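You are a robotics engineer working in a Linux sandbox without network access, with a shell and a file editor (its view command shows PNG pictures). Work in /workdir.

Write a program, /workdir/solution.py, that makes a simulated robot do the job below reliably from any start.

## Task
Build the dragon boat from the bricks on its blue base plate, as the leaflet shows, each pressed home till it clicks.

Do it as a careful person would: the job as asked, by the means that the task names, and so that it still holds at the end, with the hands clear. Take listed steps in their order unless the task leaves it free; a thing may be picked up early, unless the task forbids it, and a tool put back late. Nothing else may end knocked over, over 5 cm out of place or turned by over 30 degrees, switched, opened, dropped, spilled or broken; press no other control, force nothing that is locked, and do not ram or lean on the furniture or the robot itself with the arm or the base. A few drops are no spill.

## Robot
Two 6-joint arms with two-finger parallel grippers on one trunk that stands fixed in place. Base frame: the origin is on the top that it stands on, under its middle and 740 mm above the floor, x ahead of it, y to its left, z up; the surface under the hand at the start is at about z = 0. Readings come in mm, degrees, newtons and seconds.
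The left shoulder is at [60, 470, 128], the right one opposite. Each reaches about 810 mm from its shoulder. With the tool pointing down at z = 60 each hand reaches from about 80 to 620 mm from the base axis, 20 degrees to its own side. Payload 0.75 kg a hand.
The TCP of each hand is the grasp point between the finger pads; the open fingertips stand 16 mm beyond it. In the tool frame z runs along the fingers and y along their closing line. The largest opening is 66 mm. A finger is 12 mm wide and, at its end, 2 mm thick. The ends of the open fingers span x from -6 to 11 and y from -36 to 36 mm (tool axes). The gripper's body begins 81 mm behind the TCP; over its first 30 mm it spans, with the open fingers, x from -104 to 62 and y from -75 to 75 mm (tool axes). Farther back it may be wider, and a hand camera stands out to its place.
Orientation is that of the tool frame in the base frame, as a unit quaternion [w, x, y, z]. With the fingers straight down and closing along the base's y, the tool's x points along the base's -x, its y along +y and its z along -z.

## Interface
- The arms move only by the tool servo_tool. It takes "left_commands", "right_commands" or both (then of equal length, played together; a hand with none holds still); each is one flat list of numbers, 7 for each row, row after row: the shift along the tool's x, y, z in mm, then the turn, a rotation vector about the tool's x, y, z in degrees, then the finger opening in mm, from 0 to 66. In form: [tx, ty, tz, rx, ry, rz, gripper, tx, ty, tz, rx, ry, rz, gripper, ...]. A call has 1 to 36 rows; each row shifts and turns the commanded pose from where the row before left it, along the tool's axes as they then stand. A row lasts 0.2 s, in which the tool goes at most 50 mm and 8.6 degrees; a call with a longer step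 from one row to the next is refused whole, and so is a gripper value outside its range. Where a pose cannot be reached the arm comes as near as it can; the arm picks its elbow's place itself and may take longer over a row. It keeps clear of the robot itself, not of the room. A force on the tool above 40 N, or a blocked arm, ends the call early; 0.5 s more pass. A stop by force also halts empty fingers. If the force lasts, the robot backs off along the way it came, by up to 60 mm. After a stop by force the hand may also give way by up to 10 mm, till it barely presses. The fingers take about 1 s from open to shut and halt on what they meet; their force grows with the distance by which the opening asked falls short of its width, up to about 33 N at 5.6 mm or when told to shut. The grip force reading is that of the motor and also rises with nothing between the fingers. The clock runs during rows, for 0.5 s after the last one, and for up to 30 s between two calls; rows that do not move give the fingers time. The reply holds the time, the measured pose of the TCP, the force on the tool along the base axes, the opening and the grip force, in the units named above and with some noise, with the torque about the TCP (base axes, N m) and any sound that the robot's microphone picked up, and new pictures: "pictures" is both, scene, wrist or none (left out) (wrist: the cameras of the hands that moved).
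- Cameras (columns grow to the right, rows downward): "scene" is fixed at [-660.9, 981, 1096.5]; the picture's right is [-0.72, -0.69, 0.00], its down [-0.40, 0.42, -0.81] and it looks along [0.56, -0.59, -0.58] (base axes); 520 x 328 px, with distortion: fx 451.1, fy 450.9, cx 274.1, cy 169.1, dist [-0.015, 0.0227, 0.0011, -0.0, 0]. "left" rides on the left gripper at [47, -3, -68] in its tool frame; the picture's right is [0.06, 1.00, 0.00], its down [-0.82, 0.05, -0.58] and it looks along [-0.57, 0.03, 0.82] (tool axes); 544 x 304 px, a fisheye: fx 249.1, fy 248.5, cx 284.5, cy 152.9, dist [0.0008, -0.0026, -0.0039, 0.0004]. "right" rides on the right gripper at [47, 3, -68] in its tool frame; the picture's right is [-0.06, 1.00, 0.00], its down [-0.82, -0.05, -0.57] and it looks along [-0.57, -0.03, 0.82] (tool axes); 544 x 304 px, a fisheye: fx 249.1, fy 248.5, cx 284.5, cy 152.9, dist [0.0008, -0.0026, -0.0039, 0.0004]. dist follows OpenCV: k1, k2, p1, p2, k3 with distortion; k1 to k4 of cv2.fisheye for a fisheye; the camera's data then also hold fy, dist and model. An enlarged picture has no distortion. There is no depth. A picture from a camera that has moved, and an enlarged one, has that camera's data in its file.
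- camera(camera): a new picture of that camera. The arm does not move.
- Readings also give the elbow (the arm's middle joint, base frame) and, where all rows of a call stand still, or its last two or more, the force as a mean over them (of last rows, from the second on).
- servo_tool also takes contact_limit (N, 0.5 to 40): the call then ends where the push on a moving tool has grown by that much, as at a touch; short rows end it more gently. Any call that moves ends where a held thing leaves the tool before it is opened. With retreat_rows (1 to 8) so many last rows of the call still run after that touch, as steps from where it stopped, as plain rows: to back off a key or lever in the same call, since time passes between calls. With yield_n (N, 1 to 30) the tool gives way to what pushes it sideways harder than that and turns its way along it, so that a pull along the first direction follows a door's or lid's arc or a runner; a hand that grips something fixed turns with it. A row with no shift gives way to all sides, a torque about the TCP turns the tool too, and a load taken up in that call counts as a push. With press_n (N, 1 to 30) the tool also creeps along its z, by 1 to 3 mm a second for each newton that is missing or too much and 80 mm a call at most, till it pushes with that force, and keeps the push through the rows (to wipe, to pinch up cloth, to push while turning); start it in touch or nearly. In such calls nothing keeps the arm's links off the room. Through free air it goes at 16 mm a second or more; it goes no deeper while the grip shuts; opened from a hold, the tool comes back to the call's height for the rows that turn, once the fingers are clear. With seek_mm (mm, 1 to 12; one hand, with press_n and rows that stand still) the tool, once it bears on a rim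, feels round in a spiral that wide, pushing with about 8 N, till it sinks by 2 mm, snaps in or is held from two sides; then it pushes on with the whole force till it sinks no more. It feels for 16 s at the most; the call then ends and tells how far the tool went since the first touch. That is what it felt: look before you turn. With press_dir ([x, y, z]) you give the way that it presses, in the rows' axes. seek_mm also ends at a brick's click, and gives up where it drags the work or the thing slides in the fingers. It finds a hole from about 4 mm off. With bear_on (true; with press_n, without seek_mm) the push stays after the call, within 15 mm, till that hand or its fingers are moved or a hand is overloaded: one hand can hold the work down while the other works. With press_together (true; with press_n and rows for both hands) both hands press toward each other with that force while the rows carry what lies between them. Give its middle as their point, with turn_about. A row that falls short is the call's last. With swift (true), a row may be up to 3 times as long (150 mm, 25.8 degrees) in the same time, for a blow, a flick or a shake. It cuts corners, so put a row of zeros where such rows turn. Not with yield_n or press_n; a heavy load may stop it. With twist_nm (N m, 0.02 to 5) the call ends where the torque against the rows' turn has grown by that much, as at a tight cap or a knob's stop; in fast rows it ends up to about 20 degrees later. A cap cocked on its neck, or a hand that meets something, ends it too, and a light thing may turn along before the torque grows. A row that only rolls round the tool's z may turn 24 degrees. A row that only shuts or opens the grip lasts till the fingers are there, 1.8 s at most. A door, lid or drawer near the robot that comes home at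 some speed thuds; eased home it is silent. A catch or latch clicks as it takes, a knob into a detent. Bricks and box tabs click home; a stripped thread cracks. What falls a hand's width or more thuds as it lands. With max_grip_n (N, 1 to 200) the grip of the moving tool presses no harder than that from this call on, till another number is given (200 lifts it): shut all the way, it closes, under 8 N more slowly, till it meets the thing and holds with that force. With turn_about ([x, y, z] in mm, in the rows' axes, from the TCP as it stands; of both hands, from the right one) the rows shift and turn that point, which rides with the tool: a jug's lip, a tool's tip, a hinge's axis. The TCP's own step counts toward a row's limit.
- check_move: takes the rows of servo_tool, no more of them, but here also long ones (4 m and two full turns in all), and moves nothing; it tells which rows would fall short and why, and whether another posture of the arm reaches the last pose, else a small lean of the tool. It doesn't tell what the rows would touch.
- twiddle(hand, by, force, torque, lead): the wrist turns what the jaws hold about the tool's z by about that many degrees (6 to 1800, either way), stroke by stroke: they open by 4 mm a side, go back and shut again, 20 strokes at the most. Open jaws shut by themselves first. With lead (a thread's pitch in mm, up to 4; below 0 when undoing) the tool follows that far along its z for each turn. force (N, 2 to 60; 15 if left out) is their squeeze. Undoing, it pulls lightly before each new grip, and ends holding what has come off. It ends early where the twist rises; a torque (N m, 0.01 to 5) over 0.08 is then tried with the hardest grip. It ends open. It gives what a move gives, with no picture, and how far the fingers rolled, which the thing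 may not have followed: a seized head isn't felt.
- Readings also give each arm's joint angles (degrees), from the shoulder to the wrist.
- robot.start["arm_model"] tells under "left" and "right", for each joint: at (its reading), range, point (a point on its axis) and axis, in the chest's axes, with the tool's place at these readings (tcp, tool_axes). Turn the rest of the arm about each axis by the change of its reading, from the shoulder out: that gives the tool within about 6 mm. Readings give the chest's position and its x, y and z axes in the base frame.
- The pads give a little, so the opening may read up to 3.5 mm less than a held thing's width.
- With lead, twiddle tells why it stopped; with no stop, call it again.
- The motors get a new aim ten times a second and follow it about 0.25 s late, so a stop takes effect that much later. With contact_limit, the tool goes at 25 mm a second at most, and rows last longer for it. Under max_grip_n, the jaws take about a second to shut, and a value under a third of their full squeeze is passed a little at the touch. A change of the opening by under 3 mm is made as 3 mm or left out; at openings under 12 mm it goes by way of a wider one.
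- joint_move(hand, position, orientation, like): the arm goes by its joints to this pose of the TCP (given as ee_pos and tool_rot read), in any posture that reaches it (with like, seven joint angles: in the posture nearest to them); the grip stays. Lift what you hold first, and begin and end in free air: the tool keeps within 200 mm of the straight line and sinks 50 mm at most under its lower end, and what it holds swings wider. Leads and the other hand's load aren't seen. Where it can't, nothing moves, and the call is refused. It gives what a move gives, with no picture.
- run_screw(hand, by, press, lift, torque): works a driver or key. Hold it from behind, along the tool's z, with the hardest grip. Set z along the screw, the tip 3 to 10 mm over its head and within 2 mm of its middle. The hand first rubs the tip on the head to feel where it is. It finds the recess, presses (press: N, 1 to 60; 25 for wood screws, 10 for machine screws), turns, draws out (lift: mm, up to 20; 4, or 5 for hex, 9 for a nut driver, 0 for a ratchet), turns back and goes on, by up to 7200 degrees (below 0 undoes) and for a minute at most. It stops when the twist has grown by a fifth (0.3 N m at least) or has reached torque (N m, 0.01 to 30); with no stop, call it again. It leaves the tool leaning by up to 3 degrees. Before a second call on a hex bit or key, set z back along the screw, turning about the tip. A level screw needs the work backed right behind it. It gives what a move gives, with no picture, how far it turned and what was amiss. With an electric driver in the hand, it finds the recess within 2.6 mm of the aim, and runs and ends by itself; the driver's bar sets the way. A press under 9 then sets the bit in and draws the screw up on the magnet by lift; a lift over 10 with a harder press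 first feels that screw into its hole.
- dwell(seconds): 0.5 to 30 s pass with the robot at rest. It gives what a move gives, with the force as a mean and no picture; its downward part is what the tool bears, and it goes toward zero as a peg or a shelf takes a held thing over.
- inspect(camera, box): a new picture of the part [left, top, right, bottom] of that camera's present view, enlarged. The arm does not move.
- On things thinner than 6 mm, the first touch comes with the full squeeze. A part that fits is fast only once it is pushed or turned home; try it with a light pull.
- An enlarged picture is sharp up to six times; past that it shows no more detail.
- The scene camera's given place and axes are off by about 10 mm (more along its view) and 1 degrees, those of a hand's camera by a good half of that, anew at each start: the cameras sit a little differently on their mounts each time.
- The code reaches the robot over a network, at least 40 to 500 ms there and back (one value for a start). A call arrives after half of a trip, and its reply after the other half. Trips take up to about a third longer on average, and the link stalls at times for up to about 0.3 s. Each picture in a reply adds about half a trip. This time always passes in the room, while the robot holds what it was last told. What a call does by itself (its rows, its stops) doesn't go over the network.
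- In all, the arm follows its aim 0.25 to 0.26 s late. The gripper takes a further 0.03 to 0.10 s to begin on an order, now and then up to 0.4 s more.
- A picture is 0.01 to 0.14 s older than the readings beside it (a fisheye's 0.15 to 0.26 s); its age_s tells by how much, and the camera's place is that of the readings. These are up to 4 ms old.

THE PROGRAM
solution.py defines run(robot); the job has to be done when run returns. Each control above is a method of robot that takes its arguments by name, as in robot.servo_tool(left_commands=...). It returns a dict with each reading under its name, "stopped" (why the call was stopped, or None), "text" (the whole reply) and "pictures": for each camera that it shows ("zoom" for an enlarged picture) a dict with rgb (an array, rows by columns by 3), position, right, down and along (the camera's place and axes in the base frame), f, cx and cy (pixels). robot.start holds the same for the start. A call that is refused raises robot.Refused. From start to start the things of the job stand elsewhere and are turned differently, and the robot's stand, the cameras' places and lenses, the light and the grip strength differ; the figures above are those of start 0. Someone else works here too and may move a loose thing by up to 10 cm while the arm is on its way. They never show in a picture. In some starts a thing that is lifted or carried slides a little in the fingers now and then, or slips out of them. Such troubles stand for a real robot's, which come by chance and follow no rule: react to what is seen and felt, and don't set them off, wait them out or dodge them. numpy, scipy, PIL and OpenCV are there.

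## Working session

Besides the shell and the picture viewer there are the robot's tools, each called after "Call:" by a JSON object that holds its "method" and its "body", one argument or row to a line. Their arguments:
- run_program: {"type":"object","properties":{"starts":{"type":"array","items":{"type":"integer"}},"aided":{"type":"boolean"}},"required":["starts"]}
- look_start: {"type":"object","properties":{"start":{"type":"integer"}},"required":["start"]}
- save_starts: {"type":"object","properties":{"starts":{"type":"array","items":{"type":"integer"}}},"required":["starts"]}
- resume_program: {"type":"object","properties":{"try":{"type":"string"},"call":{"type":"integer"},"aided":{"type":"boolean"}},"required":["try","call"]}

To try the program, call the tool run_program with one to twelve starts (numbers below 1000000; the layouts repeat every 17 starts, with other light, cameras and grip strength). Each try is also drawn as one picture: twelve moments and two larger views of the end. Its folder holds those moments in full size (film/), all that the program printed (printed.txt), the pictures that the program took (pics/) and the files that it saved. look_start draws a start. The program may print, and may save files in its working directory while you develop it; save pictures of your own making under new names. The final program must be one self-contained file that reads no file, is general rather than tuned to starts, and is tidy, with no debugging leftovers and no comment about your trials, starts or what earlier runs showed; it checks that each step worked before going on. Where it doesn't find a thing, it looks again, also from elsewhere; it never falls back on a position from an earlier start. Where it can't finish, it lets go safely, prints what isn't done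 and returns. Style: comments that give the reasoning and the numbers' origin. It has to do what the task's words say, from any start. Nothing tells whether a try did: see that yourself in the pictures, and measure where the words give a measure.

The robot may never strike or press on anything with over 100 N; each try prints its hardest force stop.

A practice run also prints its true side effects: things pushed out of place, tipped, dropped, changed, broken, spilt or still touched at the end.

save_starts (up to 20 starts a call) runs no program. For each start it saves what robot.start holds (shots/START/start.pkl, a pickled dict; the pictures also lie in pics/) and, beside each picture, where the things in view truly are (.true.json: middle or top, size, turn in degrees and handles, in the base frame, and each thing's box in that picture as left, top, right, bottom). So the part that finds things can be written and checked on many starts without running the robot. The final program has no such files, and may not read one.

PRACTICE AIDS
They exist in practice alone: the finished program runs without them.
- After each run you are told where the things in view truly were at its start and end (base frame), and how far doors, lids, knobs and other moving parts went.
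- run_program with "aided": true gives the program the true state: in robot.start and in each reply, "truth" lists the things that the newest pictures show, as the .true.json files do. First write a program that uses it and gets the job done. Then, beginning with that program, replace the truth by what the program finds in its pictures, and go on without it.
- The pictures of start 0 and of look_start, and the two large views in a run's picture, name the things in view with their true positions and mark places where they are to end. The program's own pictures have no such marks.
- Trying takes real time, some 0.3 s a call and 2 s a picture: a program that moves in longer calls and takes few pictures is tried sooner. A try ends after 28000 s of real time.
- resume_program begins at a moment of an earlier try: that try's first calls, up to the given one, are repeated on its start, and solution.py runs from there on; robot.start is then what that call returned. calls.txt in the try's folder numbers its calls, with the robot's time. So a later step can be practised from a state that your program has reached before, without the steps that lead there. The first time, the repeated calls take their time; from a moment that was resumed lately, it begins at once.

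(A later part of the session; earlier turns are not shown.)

```bash
cd /workdir; ls runs | head -12; ls runs/001*/pics runs/002*/pics 2>/dev/null | head -70; ls tmp/*.png | head -40
```

```text
002_start2
003_start2
004_start7
005_start0
005_start2
005_start7
006_start7
007_start1
007_start11
007_start4
007_start7
007_start8
runs/002_start2/pics:
000_left.json
000_left.png
000_right.json
000_right.png
000_scene.json
000_scene.png
003_scene.json
003_scene.png
004_left.json
004_left.png
005_zoom.json
005_zoom.png
006_zoom.json
006_zoom.png
tmp/a.png
tmp/a0.png
tmp/a1.png
tmp/b.png
tmp/i0.png
tmp/i1.png
tmp/i2.png
tmp/i3.png
tmp/i4.png
tmp/i5.png
tmp/i6.png
tmp/i7.png
tmp/m_left.png
tmp/m_right.png
tmp/m_scene.png
tmp/z203.png
tmp/z206.png
tmp/z804.png
tmp/z813.png
tmp/z821.png
tmp/z824.png
tmp/z83.png
tmp/z843.png
tmp/z86.png
tmp/z937.png
```

```bash
cd /workdir; ls runs/003_start2/pics | grep png | tr '\n' ' '; python dev/mont.py 4 400 $(ls runs/003_start2/pics/*zoom.png | head -16)
```

```text
000_left.png 000_right.png 000_scene.png 002_left.png 003_zoom.png 004_zoom.png 005_zoom.png 006_zoom.png 007_zoom.png 008_zoom.png 011_right.png 012_zoom.png 013_zoom.png 014_zoom.png 015_zoom.png 016_zoom.png 017_zoom.png 
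```

View /workdir/tmp/a.png

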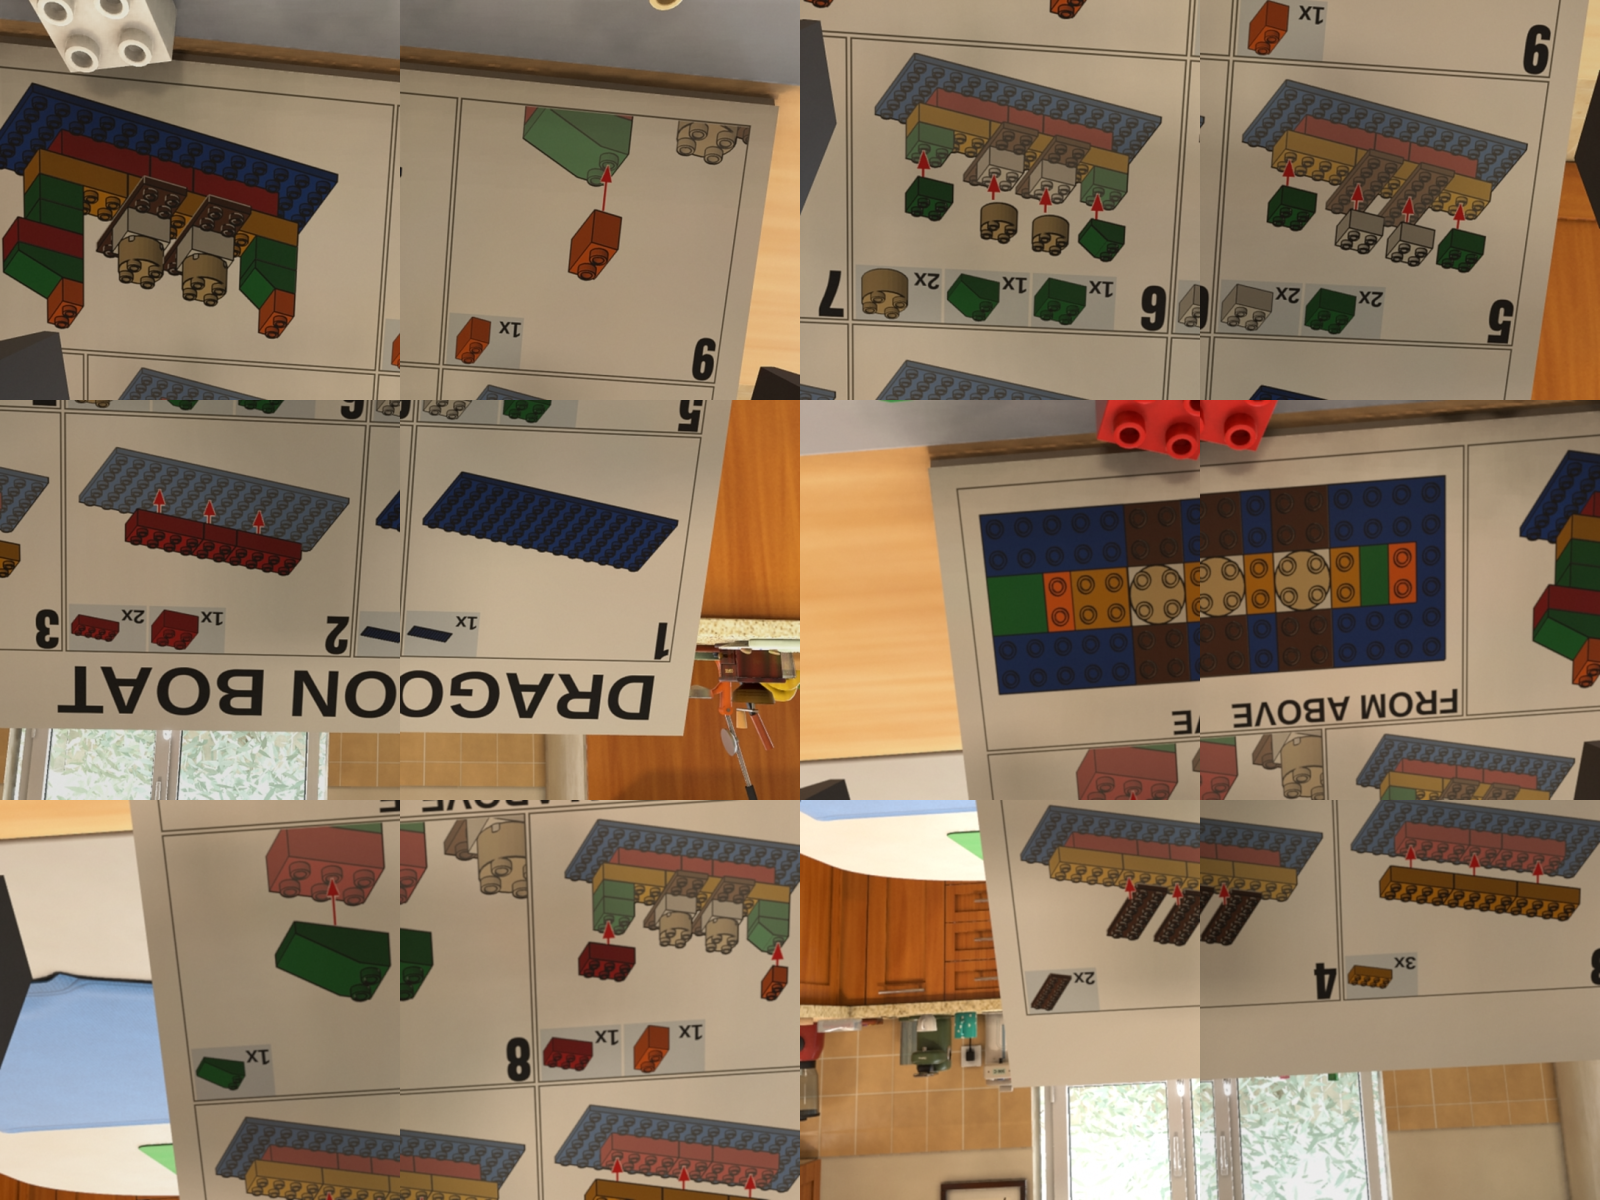

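```bash
cd /workdir; python dev/mont.py 4 400 $(for r in 51 52 54 55 57 60 61 62 64 66 92; do ls runs/029_start$r/p[0-9]*.jpg | tail -1; done)
```

```text
(no output)
```

View /workdir/tmp/a.png

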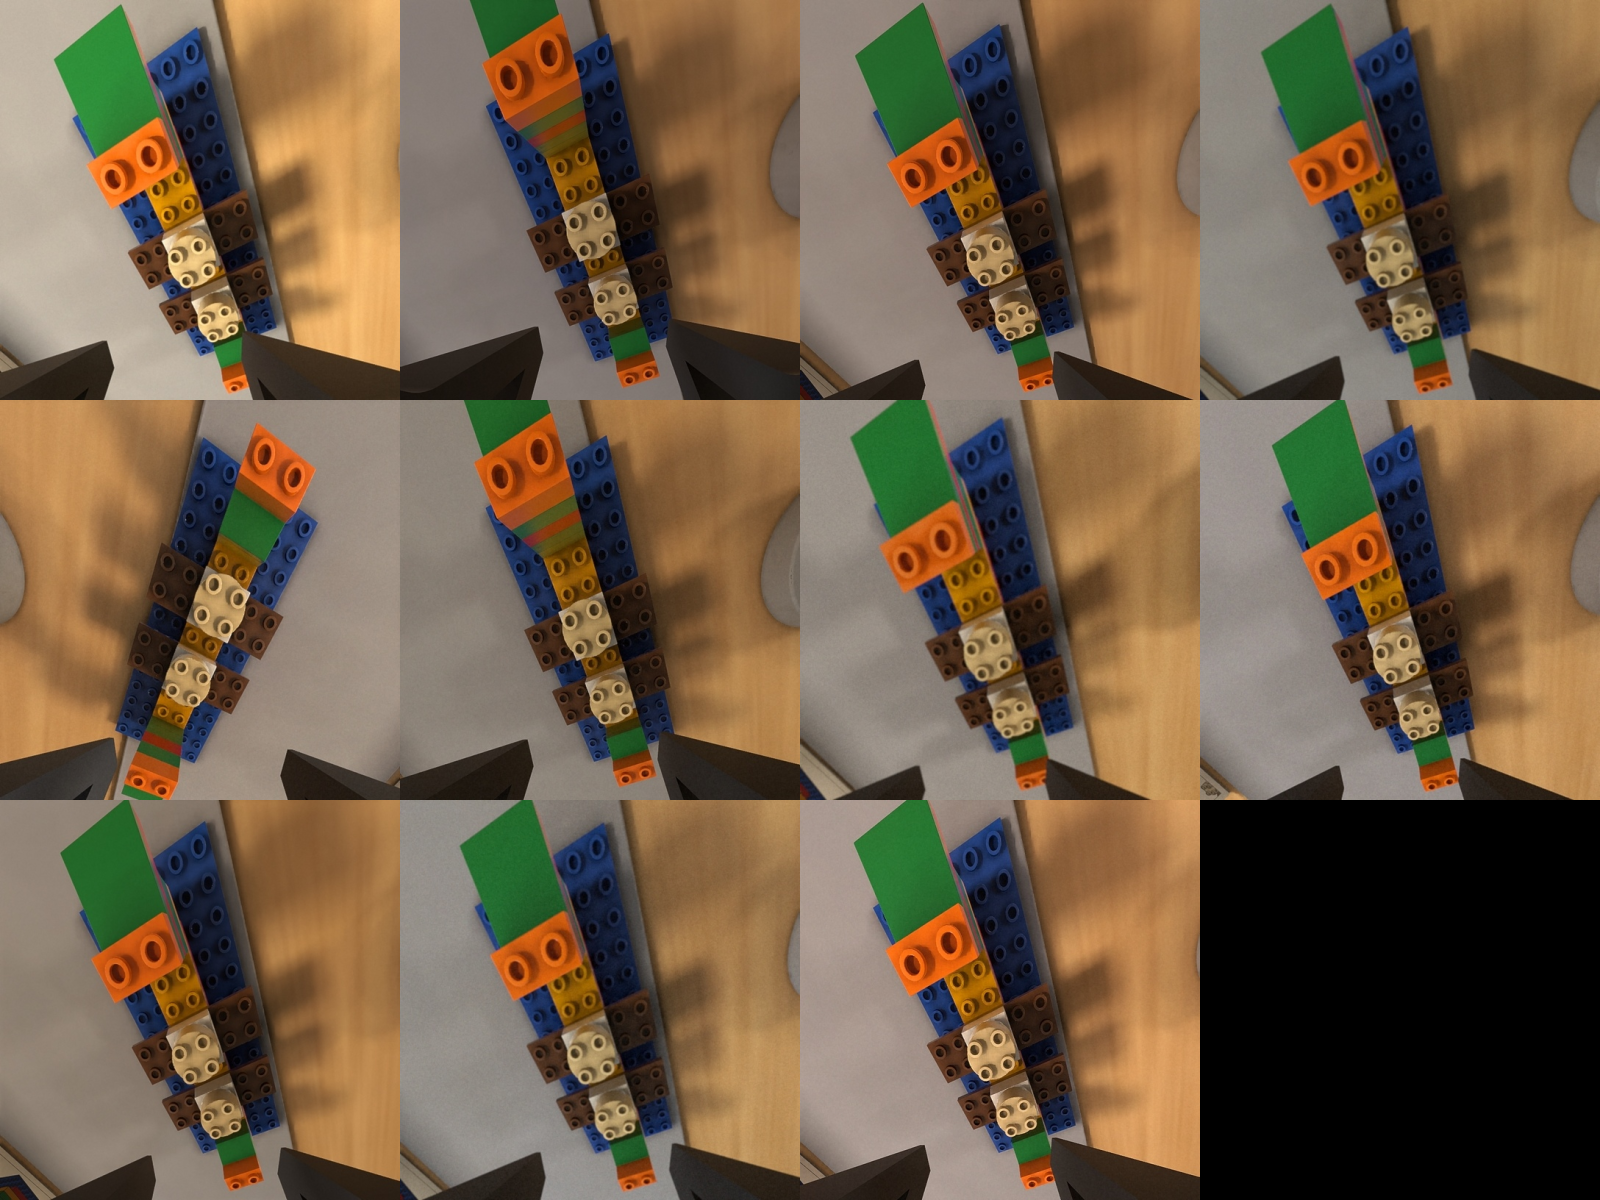

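```bash
cd /workdir; wc -l dev/src/*; cat dev/mk.sh
```

```text
    74 dev/src/10_geom.py
   187 dev/src/20_shapes.py
   127 dev/src/30_vision.py
   136 dev/src/35_recognise.py
   111 dev/src/36_toppled.py
   283 dev/src/40_arm.py
    50 dev/src/50_calibrate.py
   226 dev/src/60_scene.py
   248 dev/src/70_plan.py
   536 dev/src/80_builder.py
    12 dev/src/90_run.py
  1990 total
#!/bin/bash
# mk.sh [experiment.py]: builds solution.py from the sources (+ debugging + experiment)
cd /workdir
if [ "$1" = final ]; then cat dev/src/*.py > solution.py; else cat dev/src/*.py dev/debug.py $1 > solution.py; fi
python -c "import ast;ast.parse(open('solution.py').read())"
```

```bash
cd /workdir; cat dev/src/10_geom* dev/src/20_shapes* 
```

```text
import copy
import itertools

import cv2
import numpy as np
from scipy.ndimage import binary_fill_holes
from scipy.optimize import least_squares
from scipy.spatial.transform import Rotation


# ---------------------------------------------------------------- rigid poses
# A pose is a 4x4 matrix; lengths are mm, and angles degrees unless said otherwise.

def pose(rotation=np.eye(3), position=(0, 0, 0)):
    T = np.eye(4)
    T[:3, :3], T[:3, 3] = rotation, position
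    return T


def shift(x=0.0, y=0.0, z=0.0):
    return pose(position=(x, y, z))


def turn(x=0.0, y=0.0, z=0.0):
    return pose(Rotation.from_rotvec([x, y, z], degrees=True).as_matrix())


def nudge(v):
    """The pose of a six-vector: shift, then rotation vector."""
    return shift(*v[:3]) @ turn(*v[3:])


def six(T):
    """The six-vector of a pose."""
    return np.r_[T[:3, 3], Rotation.from_matrix(T[:3, :3]).as_rotvec(degrees=True)]


def inverse(T):
    return pose(T[:3, :3].T, -T[:3, :3].T @ T[:3, 3])


def apply(T, points):
    return np.asarray(points, float) @ T[:3, :3].T + T[:3, 3]


def unit(v):
    return v / (np.linalg.norm(v, axis=-1, keepdims=True) + 1e-12)


def norm(v):
    return np.linalg.norm(v, axis=-1)


def wrap(angle):
    return (angle + 180) % 360 - 180


def heading(T):
    return np.degrees(np.arctan2(T[1, 0], T[0, 0]))


def lean(T):
    """Angle between a pose's z and the vertical."""
    return np.degrees(np.arccos(np.clip(T[2, 2], -1, 1)))


def flat(x, y, z, yaw):
    return shift(x, y, z) @ turn(z=yaw)


def off_by(T, goal):
    """How far a pose is from its goal. A degree counts as a millimetre, as it moves the end of a long
    brick nearly that much; height matters less."""
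    return norm(six(inverse(goal) @ T) * [1, 1, 0.6, 1, 1, 1])
# ---------------------------------------------------------------- bricks
# Sizes as measured in enlarged hand-camera pictures.
PITCH, BRICK_H, PLATE_H = 16.0, 19.25, 6.45
STUD_H, STUD_R, HOLE_R = 4.3, 4.62, 2.93
WALL, TUBE_RADII = 2.9, (4.7, 6.55)     # of the hollow underside
SEAM = 0.25         # each wall stands this much inside the stud grid
SLOPE_LIP = 6.5     # height of a sloped brick's low end
UP, SIDEWAYS = np.array([0.0, 0, 1]), ((1, 0, 0), (-1, 0, 0), (0, 1, 0), (0, -1, 0))
RING = np.array([turn(z=angle)[:3, 0] for angle in np.arange(14) * 360 / 14])     # points round a unit circle


class Shape:
    """Convex solids and studs, with points along all the edges that a picture may show.

    Each edge point has a direction and the normals of its two faces. Points on the rim of
    a stud, a tube or the hollow underside also have `bright`, the way to the rim's lit top,
    which is lighter than what lies deeper; on other edges it is zero.
    """
    FIELDS = ('points', 'along', 'face_a', 'face_b', 'bright')

    def __init__(self):
        self.solids, self.studs, self.corners = [], np.zeros((0, 3)), np.zeros((0, 3))
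        for field in self.FIELDS:
            setattr(self, field, np.zeros((0, 3)))

    def add_points(self, *columns):
        for field, column in zip(self.FIELDS, columns):
            setattr(self, field, np.vstack([getattr(self, field), np.broadcast_to(column, columns[0].shape)]))

    def add_edge(self, a, b, face_a, face_b, bright=(0, 0, 0)):
        count = max(1, int(norm(b - a) / 2.5))
        share = (np.arange(count)[:, None] + 0.5) / count
        self.add_points(a + share * (b - a), unit(b - a), face_a, face_b, bright)

    def add_prism(self, outline, sweep):
        """The solid that a convex outline sweeps out."""
        outline, sweep = np.array(outline, float), np.array(sweep, float)
        axis, ahead = unit(sweep), np.roll(outline, -1, axis=0)
        walls = unit(np.cross(ahead - outline, axis))
        walls *= np.sign((outline[0] - outline.mean(0)) @ walls[0])
        for a, b, wall, before in zip(outline, ahead, walls, np.roll(walls, 1, axis=0)):
            self.add_edge(a, b, wall, -axis)
            self.add_edge(a + sweep, b + sweep, wall, axis)
            self.add_edge(a, a + sweep, wall, before)
        normals = np.vstack([walls, -axis, axis])
        anchors = np.vstack([outline, outline[0], outline[0] + sweep])
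        self.solids.append((normals, (normals * anchors).sum(1)))
        self.corners = np.vstack([self.corners, outline, outline + sweep])

    def add_rim(self, middle, radii, facing):
        for radius, bright in zip(radii, (RING, -RING)):
            self.add_points(middle + radius * RING, np.cross(UP, RING), facing, facing, bright)

    def add_stud(self, top, may_topple):
        self.add_rim(top, (HOLE_R, STUD_R), UP)
        if may_topple:
            # Seen from the side or from behind, the rounded rim is an outline; these normals face only such views.
            rim = top + (STUD_R - 0.4) * RING - 0.2 * UP
            self.add_points(rim, np.cross(UP, RING), unit(RING - 1.5 * UP), -UP, 0 * UP)
        self.studs = np.vstack([self.studs, top])

    def add_hollow(self, outline, tubes):
        """What shows from below: the walls' inner edge, given anticlockwise, and the tubes."""
        for a, b in zip(outline, np.roll(outline, -1, axis=0)):
            self.add_edge(a, b, -UP, -UP, unit(np.cross(b - a, UP)))
        for x in tubes:
            self.add_rim([x, 0, 0], TUBE_RADII, -UP)

    def add(self, other, T):
        R = T[:3, :3]
        self.add_points(apply(T, other.points), *(getattr(other, f) @ R.T for f in self.FIELDS[1:]))
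        self.solids += [(n @ R.T, d + n @ R.T @ T[:3, 3]) for n, d in other.solids]
        self.studs = np.vstack([self.studs, apply(T, other.studs)])
        self.corners = np.vstack([self.corners, apply(T, other.corners)])
        return self

    @property
    def extremes(self):
        """Points whose hull takes in the whole shape, with its studs."""
        return np.vstack([self.corners, *(self.studs + STUD_R * np.array(way) for way in SIDEWAYS)])

    @property
    def outline(self):
        """The edge points, less those on rims."""
        return self.points[~self.bright.any(1)]

    def holds(self, point):
        """Whether the point lies in one of the solids."""
        return any(np.all(normals @ point < offsets + 2 * SEAM) for normals, offsets in self.solids)

    def hides(self, points, eye):
        """Which of the points (in this shape's frame) it hides from the eye."""
        hidden = np.zeros(len(points), bool)
        rays = eye - points
        for normals, offsets in self.solids:
            # Shrunk by 0.15 mm, so that a solid does not hide its own edges.
            room, rate = offsets - 0.15 - points @ normals.T, rays @ normals.T
            cross = room / np.where(np.abs(rate) < 1e-9, 1e-9, rate)
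            enter = np.where(rate < 0, cross, 0).max(1)
            leave = np.where(rate >= 0, cross, 1).min(1)
            hidden |= np.maximum(enter, 0) < np.minimum(leave, 1)
        if len(self.studs):
            rays = unit(rays)
            to_stud = self.studs - [0, 0, STUD_H / 2] - points[:, None]
            depth = np.einsum('psk,pk->ps', to_stud, rays)
            near = (to_stud ** 2).sum(2) - depth ** 2 < (STUD_R + 0.6) ** 2
            hidden |= (near & (depth > 0) & (to_stud[..., 2] > -STUD_H / 2 + 0.5)).any(1)
        return hidden


class Kind(Shape):
    """One sort of part. Its origin is the middle of its underside; x runs along its columns.

    A sloped brick has its studs in the first column and falls off toward +x.
    """

    def __init__(self, name, colour, columns, rows=2, height=BRICK_H, form='box'):
        super().__init__()
        self.name, self.colour, self.columns, self.form, self.height = name, colour, columns, form, height
        self.half = np.array([columns, rows]) * PITCH / 2 - SEAM
        x, y = self.half
        if form == 'round':
            angle = np.linspace(0, 2 * np.pi, 24, endpoint=False)
            foot = np.c_[np.cos(angle), np.sin(angle), 0 * angle] * x / np.cos(angle[1] / 2)
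            self.add_prism(foot, (0, 0, height))
        else:
            foot = np.array([(x, y, 0), (-x, y, 0), (-x, -y, 0), (x, -y, 0)])
            top = [(x, SLOPE_LIP), (PITCH - SEAM - x, height)] if form == 'slope' else [(x, height)]
            self.add_prism([(a, -y, z) for a, z in [(-x, 0), (x, 0), *top, (-x, height)]], (0, 2 * y, 0))
        for i, j in itertools.product(range(1 if form == 'slope' else columns), range(rows)):
            top = np.array([(i - (columns - 1) / 2) * PITCH, (j - (rows - 1) / 2) * PITCH, height + STUD_H])
            self.add_stud(top, may_topple=rows == 2)
        if rows == 2:
            self.add_hollow(foot * [1 - WALL / x, 1 - WALL / y, 1], (np.arange(1, columns) - columns / 2) * PITCH)
        # The turns about z that leave it looking the same.
        self.turns = (0,) if form == 'slope' else (0, 90, 180, 270) if columns == rows else (0, 180)


class Part:
    """A part with its pose: in the base frame while it lies loose, in the tool frame while it is held.
    `doubts` counts the pictures in a row that did not show it so in the hand."""

    def __init__(self, kind, T):
        self.kind, self.T, self.doubts = kind, T, 0

    @property
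    def middle(self):
        return apply(self.T, [0, 0, self.kind.height / 2])

    def clashes(self, other):
        """Whether the two take up the same room, and so are one brick. The slimmest is 16 mm wide."""
        return norm(self.middle - other.middle) < 14 or any(
            a.kind.holds(apply(inverse(a.T), b.middle)) for a, b in ((self, other), (other, self)))


BASE = Kind('blue base plate', 'blue', 14, 6, PLATE_H)
RED4, RED3, RED2 = (Kind(f'red 2x{n} brick', 'red', n) for n in (4, 3, 2))
YELLOW = Kind('yellow 2x4 brick', 'yellow', 4)
BROWN = Kind('brown 2x6 plate', 'brown', 6, height=PLATE_H)
GREEN = Kind('green 2x2 brick', 'green', 2)
WHITE = Kind('white 2x2 brick', 'white', 2)
ROUND = Kind('beige round brick', 'beige', 2, form='round')
SLOPE2, SLOPE3 = (Kind(f'green 2x{n} slope', 'green', n, form='slope') for n in (2, 3))
ORANGE = Kind('orange 1x2 brick', 'orange', 1)
KINDS = (RED4, RED3, RED2, YELLOW, BROWN, GREEN, WHITE, ROUND, SLOPE2, SLOPE3, ORANGE)

# The leaflet's steps 2 to 9: each brick with the first of the plate's 14 columns that it covers.
# All stand on the two middle rows, but the brown oars lie crosswise. The head is at +x.
LEAFLET = ((RED4, 2), (RED2, 6), (RED4, 8),
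           (YELLOW, 1), (YELLOW, 5), (YELLOW, 9),
           (BROWN, 4), (BROWN, 7),
           (GREEN, 1), (WHITE, 4), (WHITE, 7), (GREEN, 11),
           (SLOPE2, 1), (ROUND, 4), (ROUND, 7), (GREEN, 11),
           (ORANGE, 1), (RED3, 11),
           (SLOPE3, 11),
           (ORANGE, 11))


def leaflet_slots():
    """Each brick with its pose in the plate's frame."""
    tops, slots = np.full(BASE.columns, PLATE_H), []
    for kind, first in LEAFLET:
        width, yaw = (2, 90) if kind is BROWN else (kind.columns, 0)
        level = tops[first:first + width].max()
        tops[first:first + width] = level + kind.height
        slots.append((kind, flat((first + (width - BASE.columns) / 2) * PITCH, 0, level, yaw)))
    return slots
```

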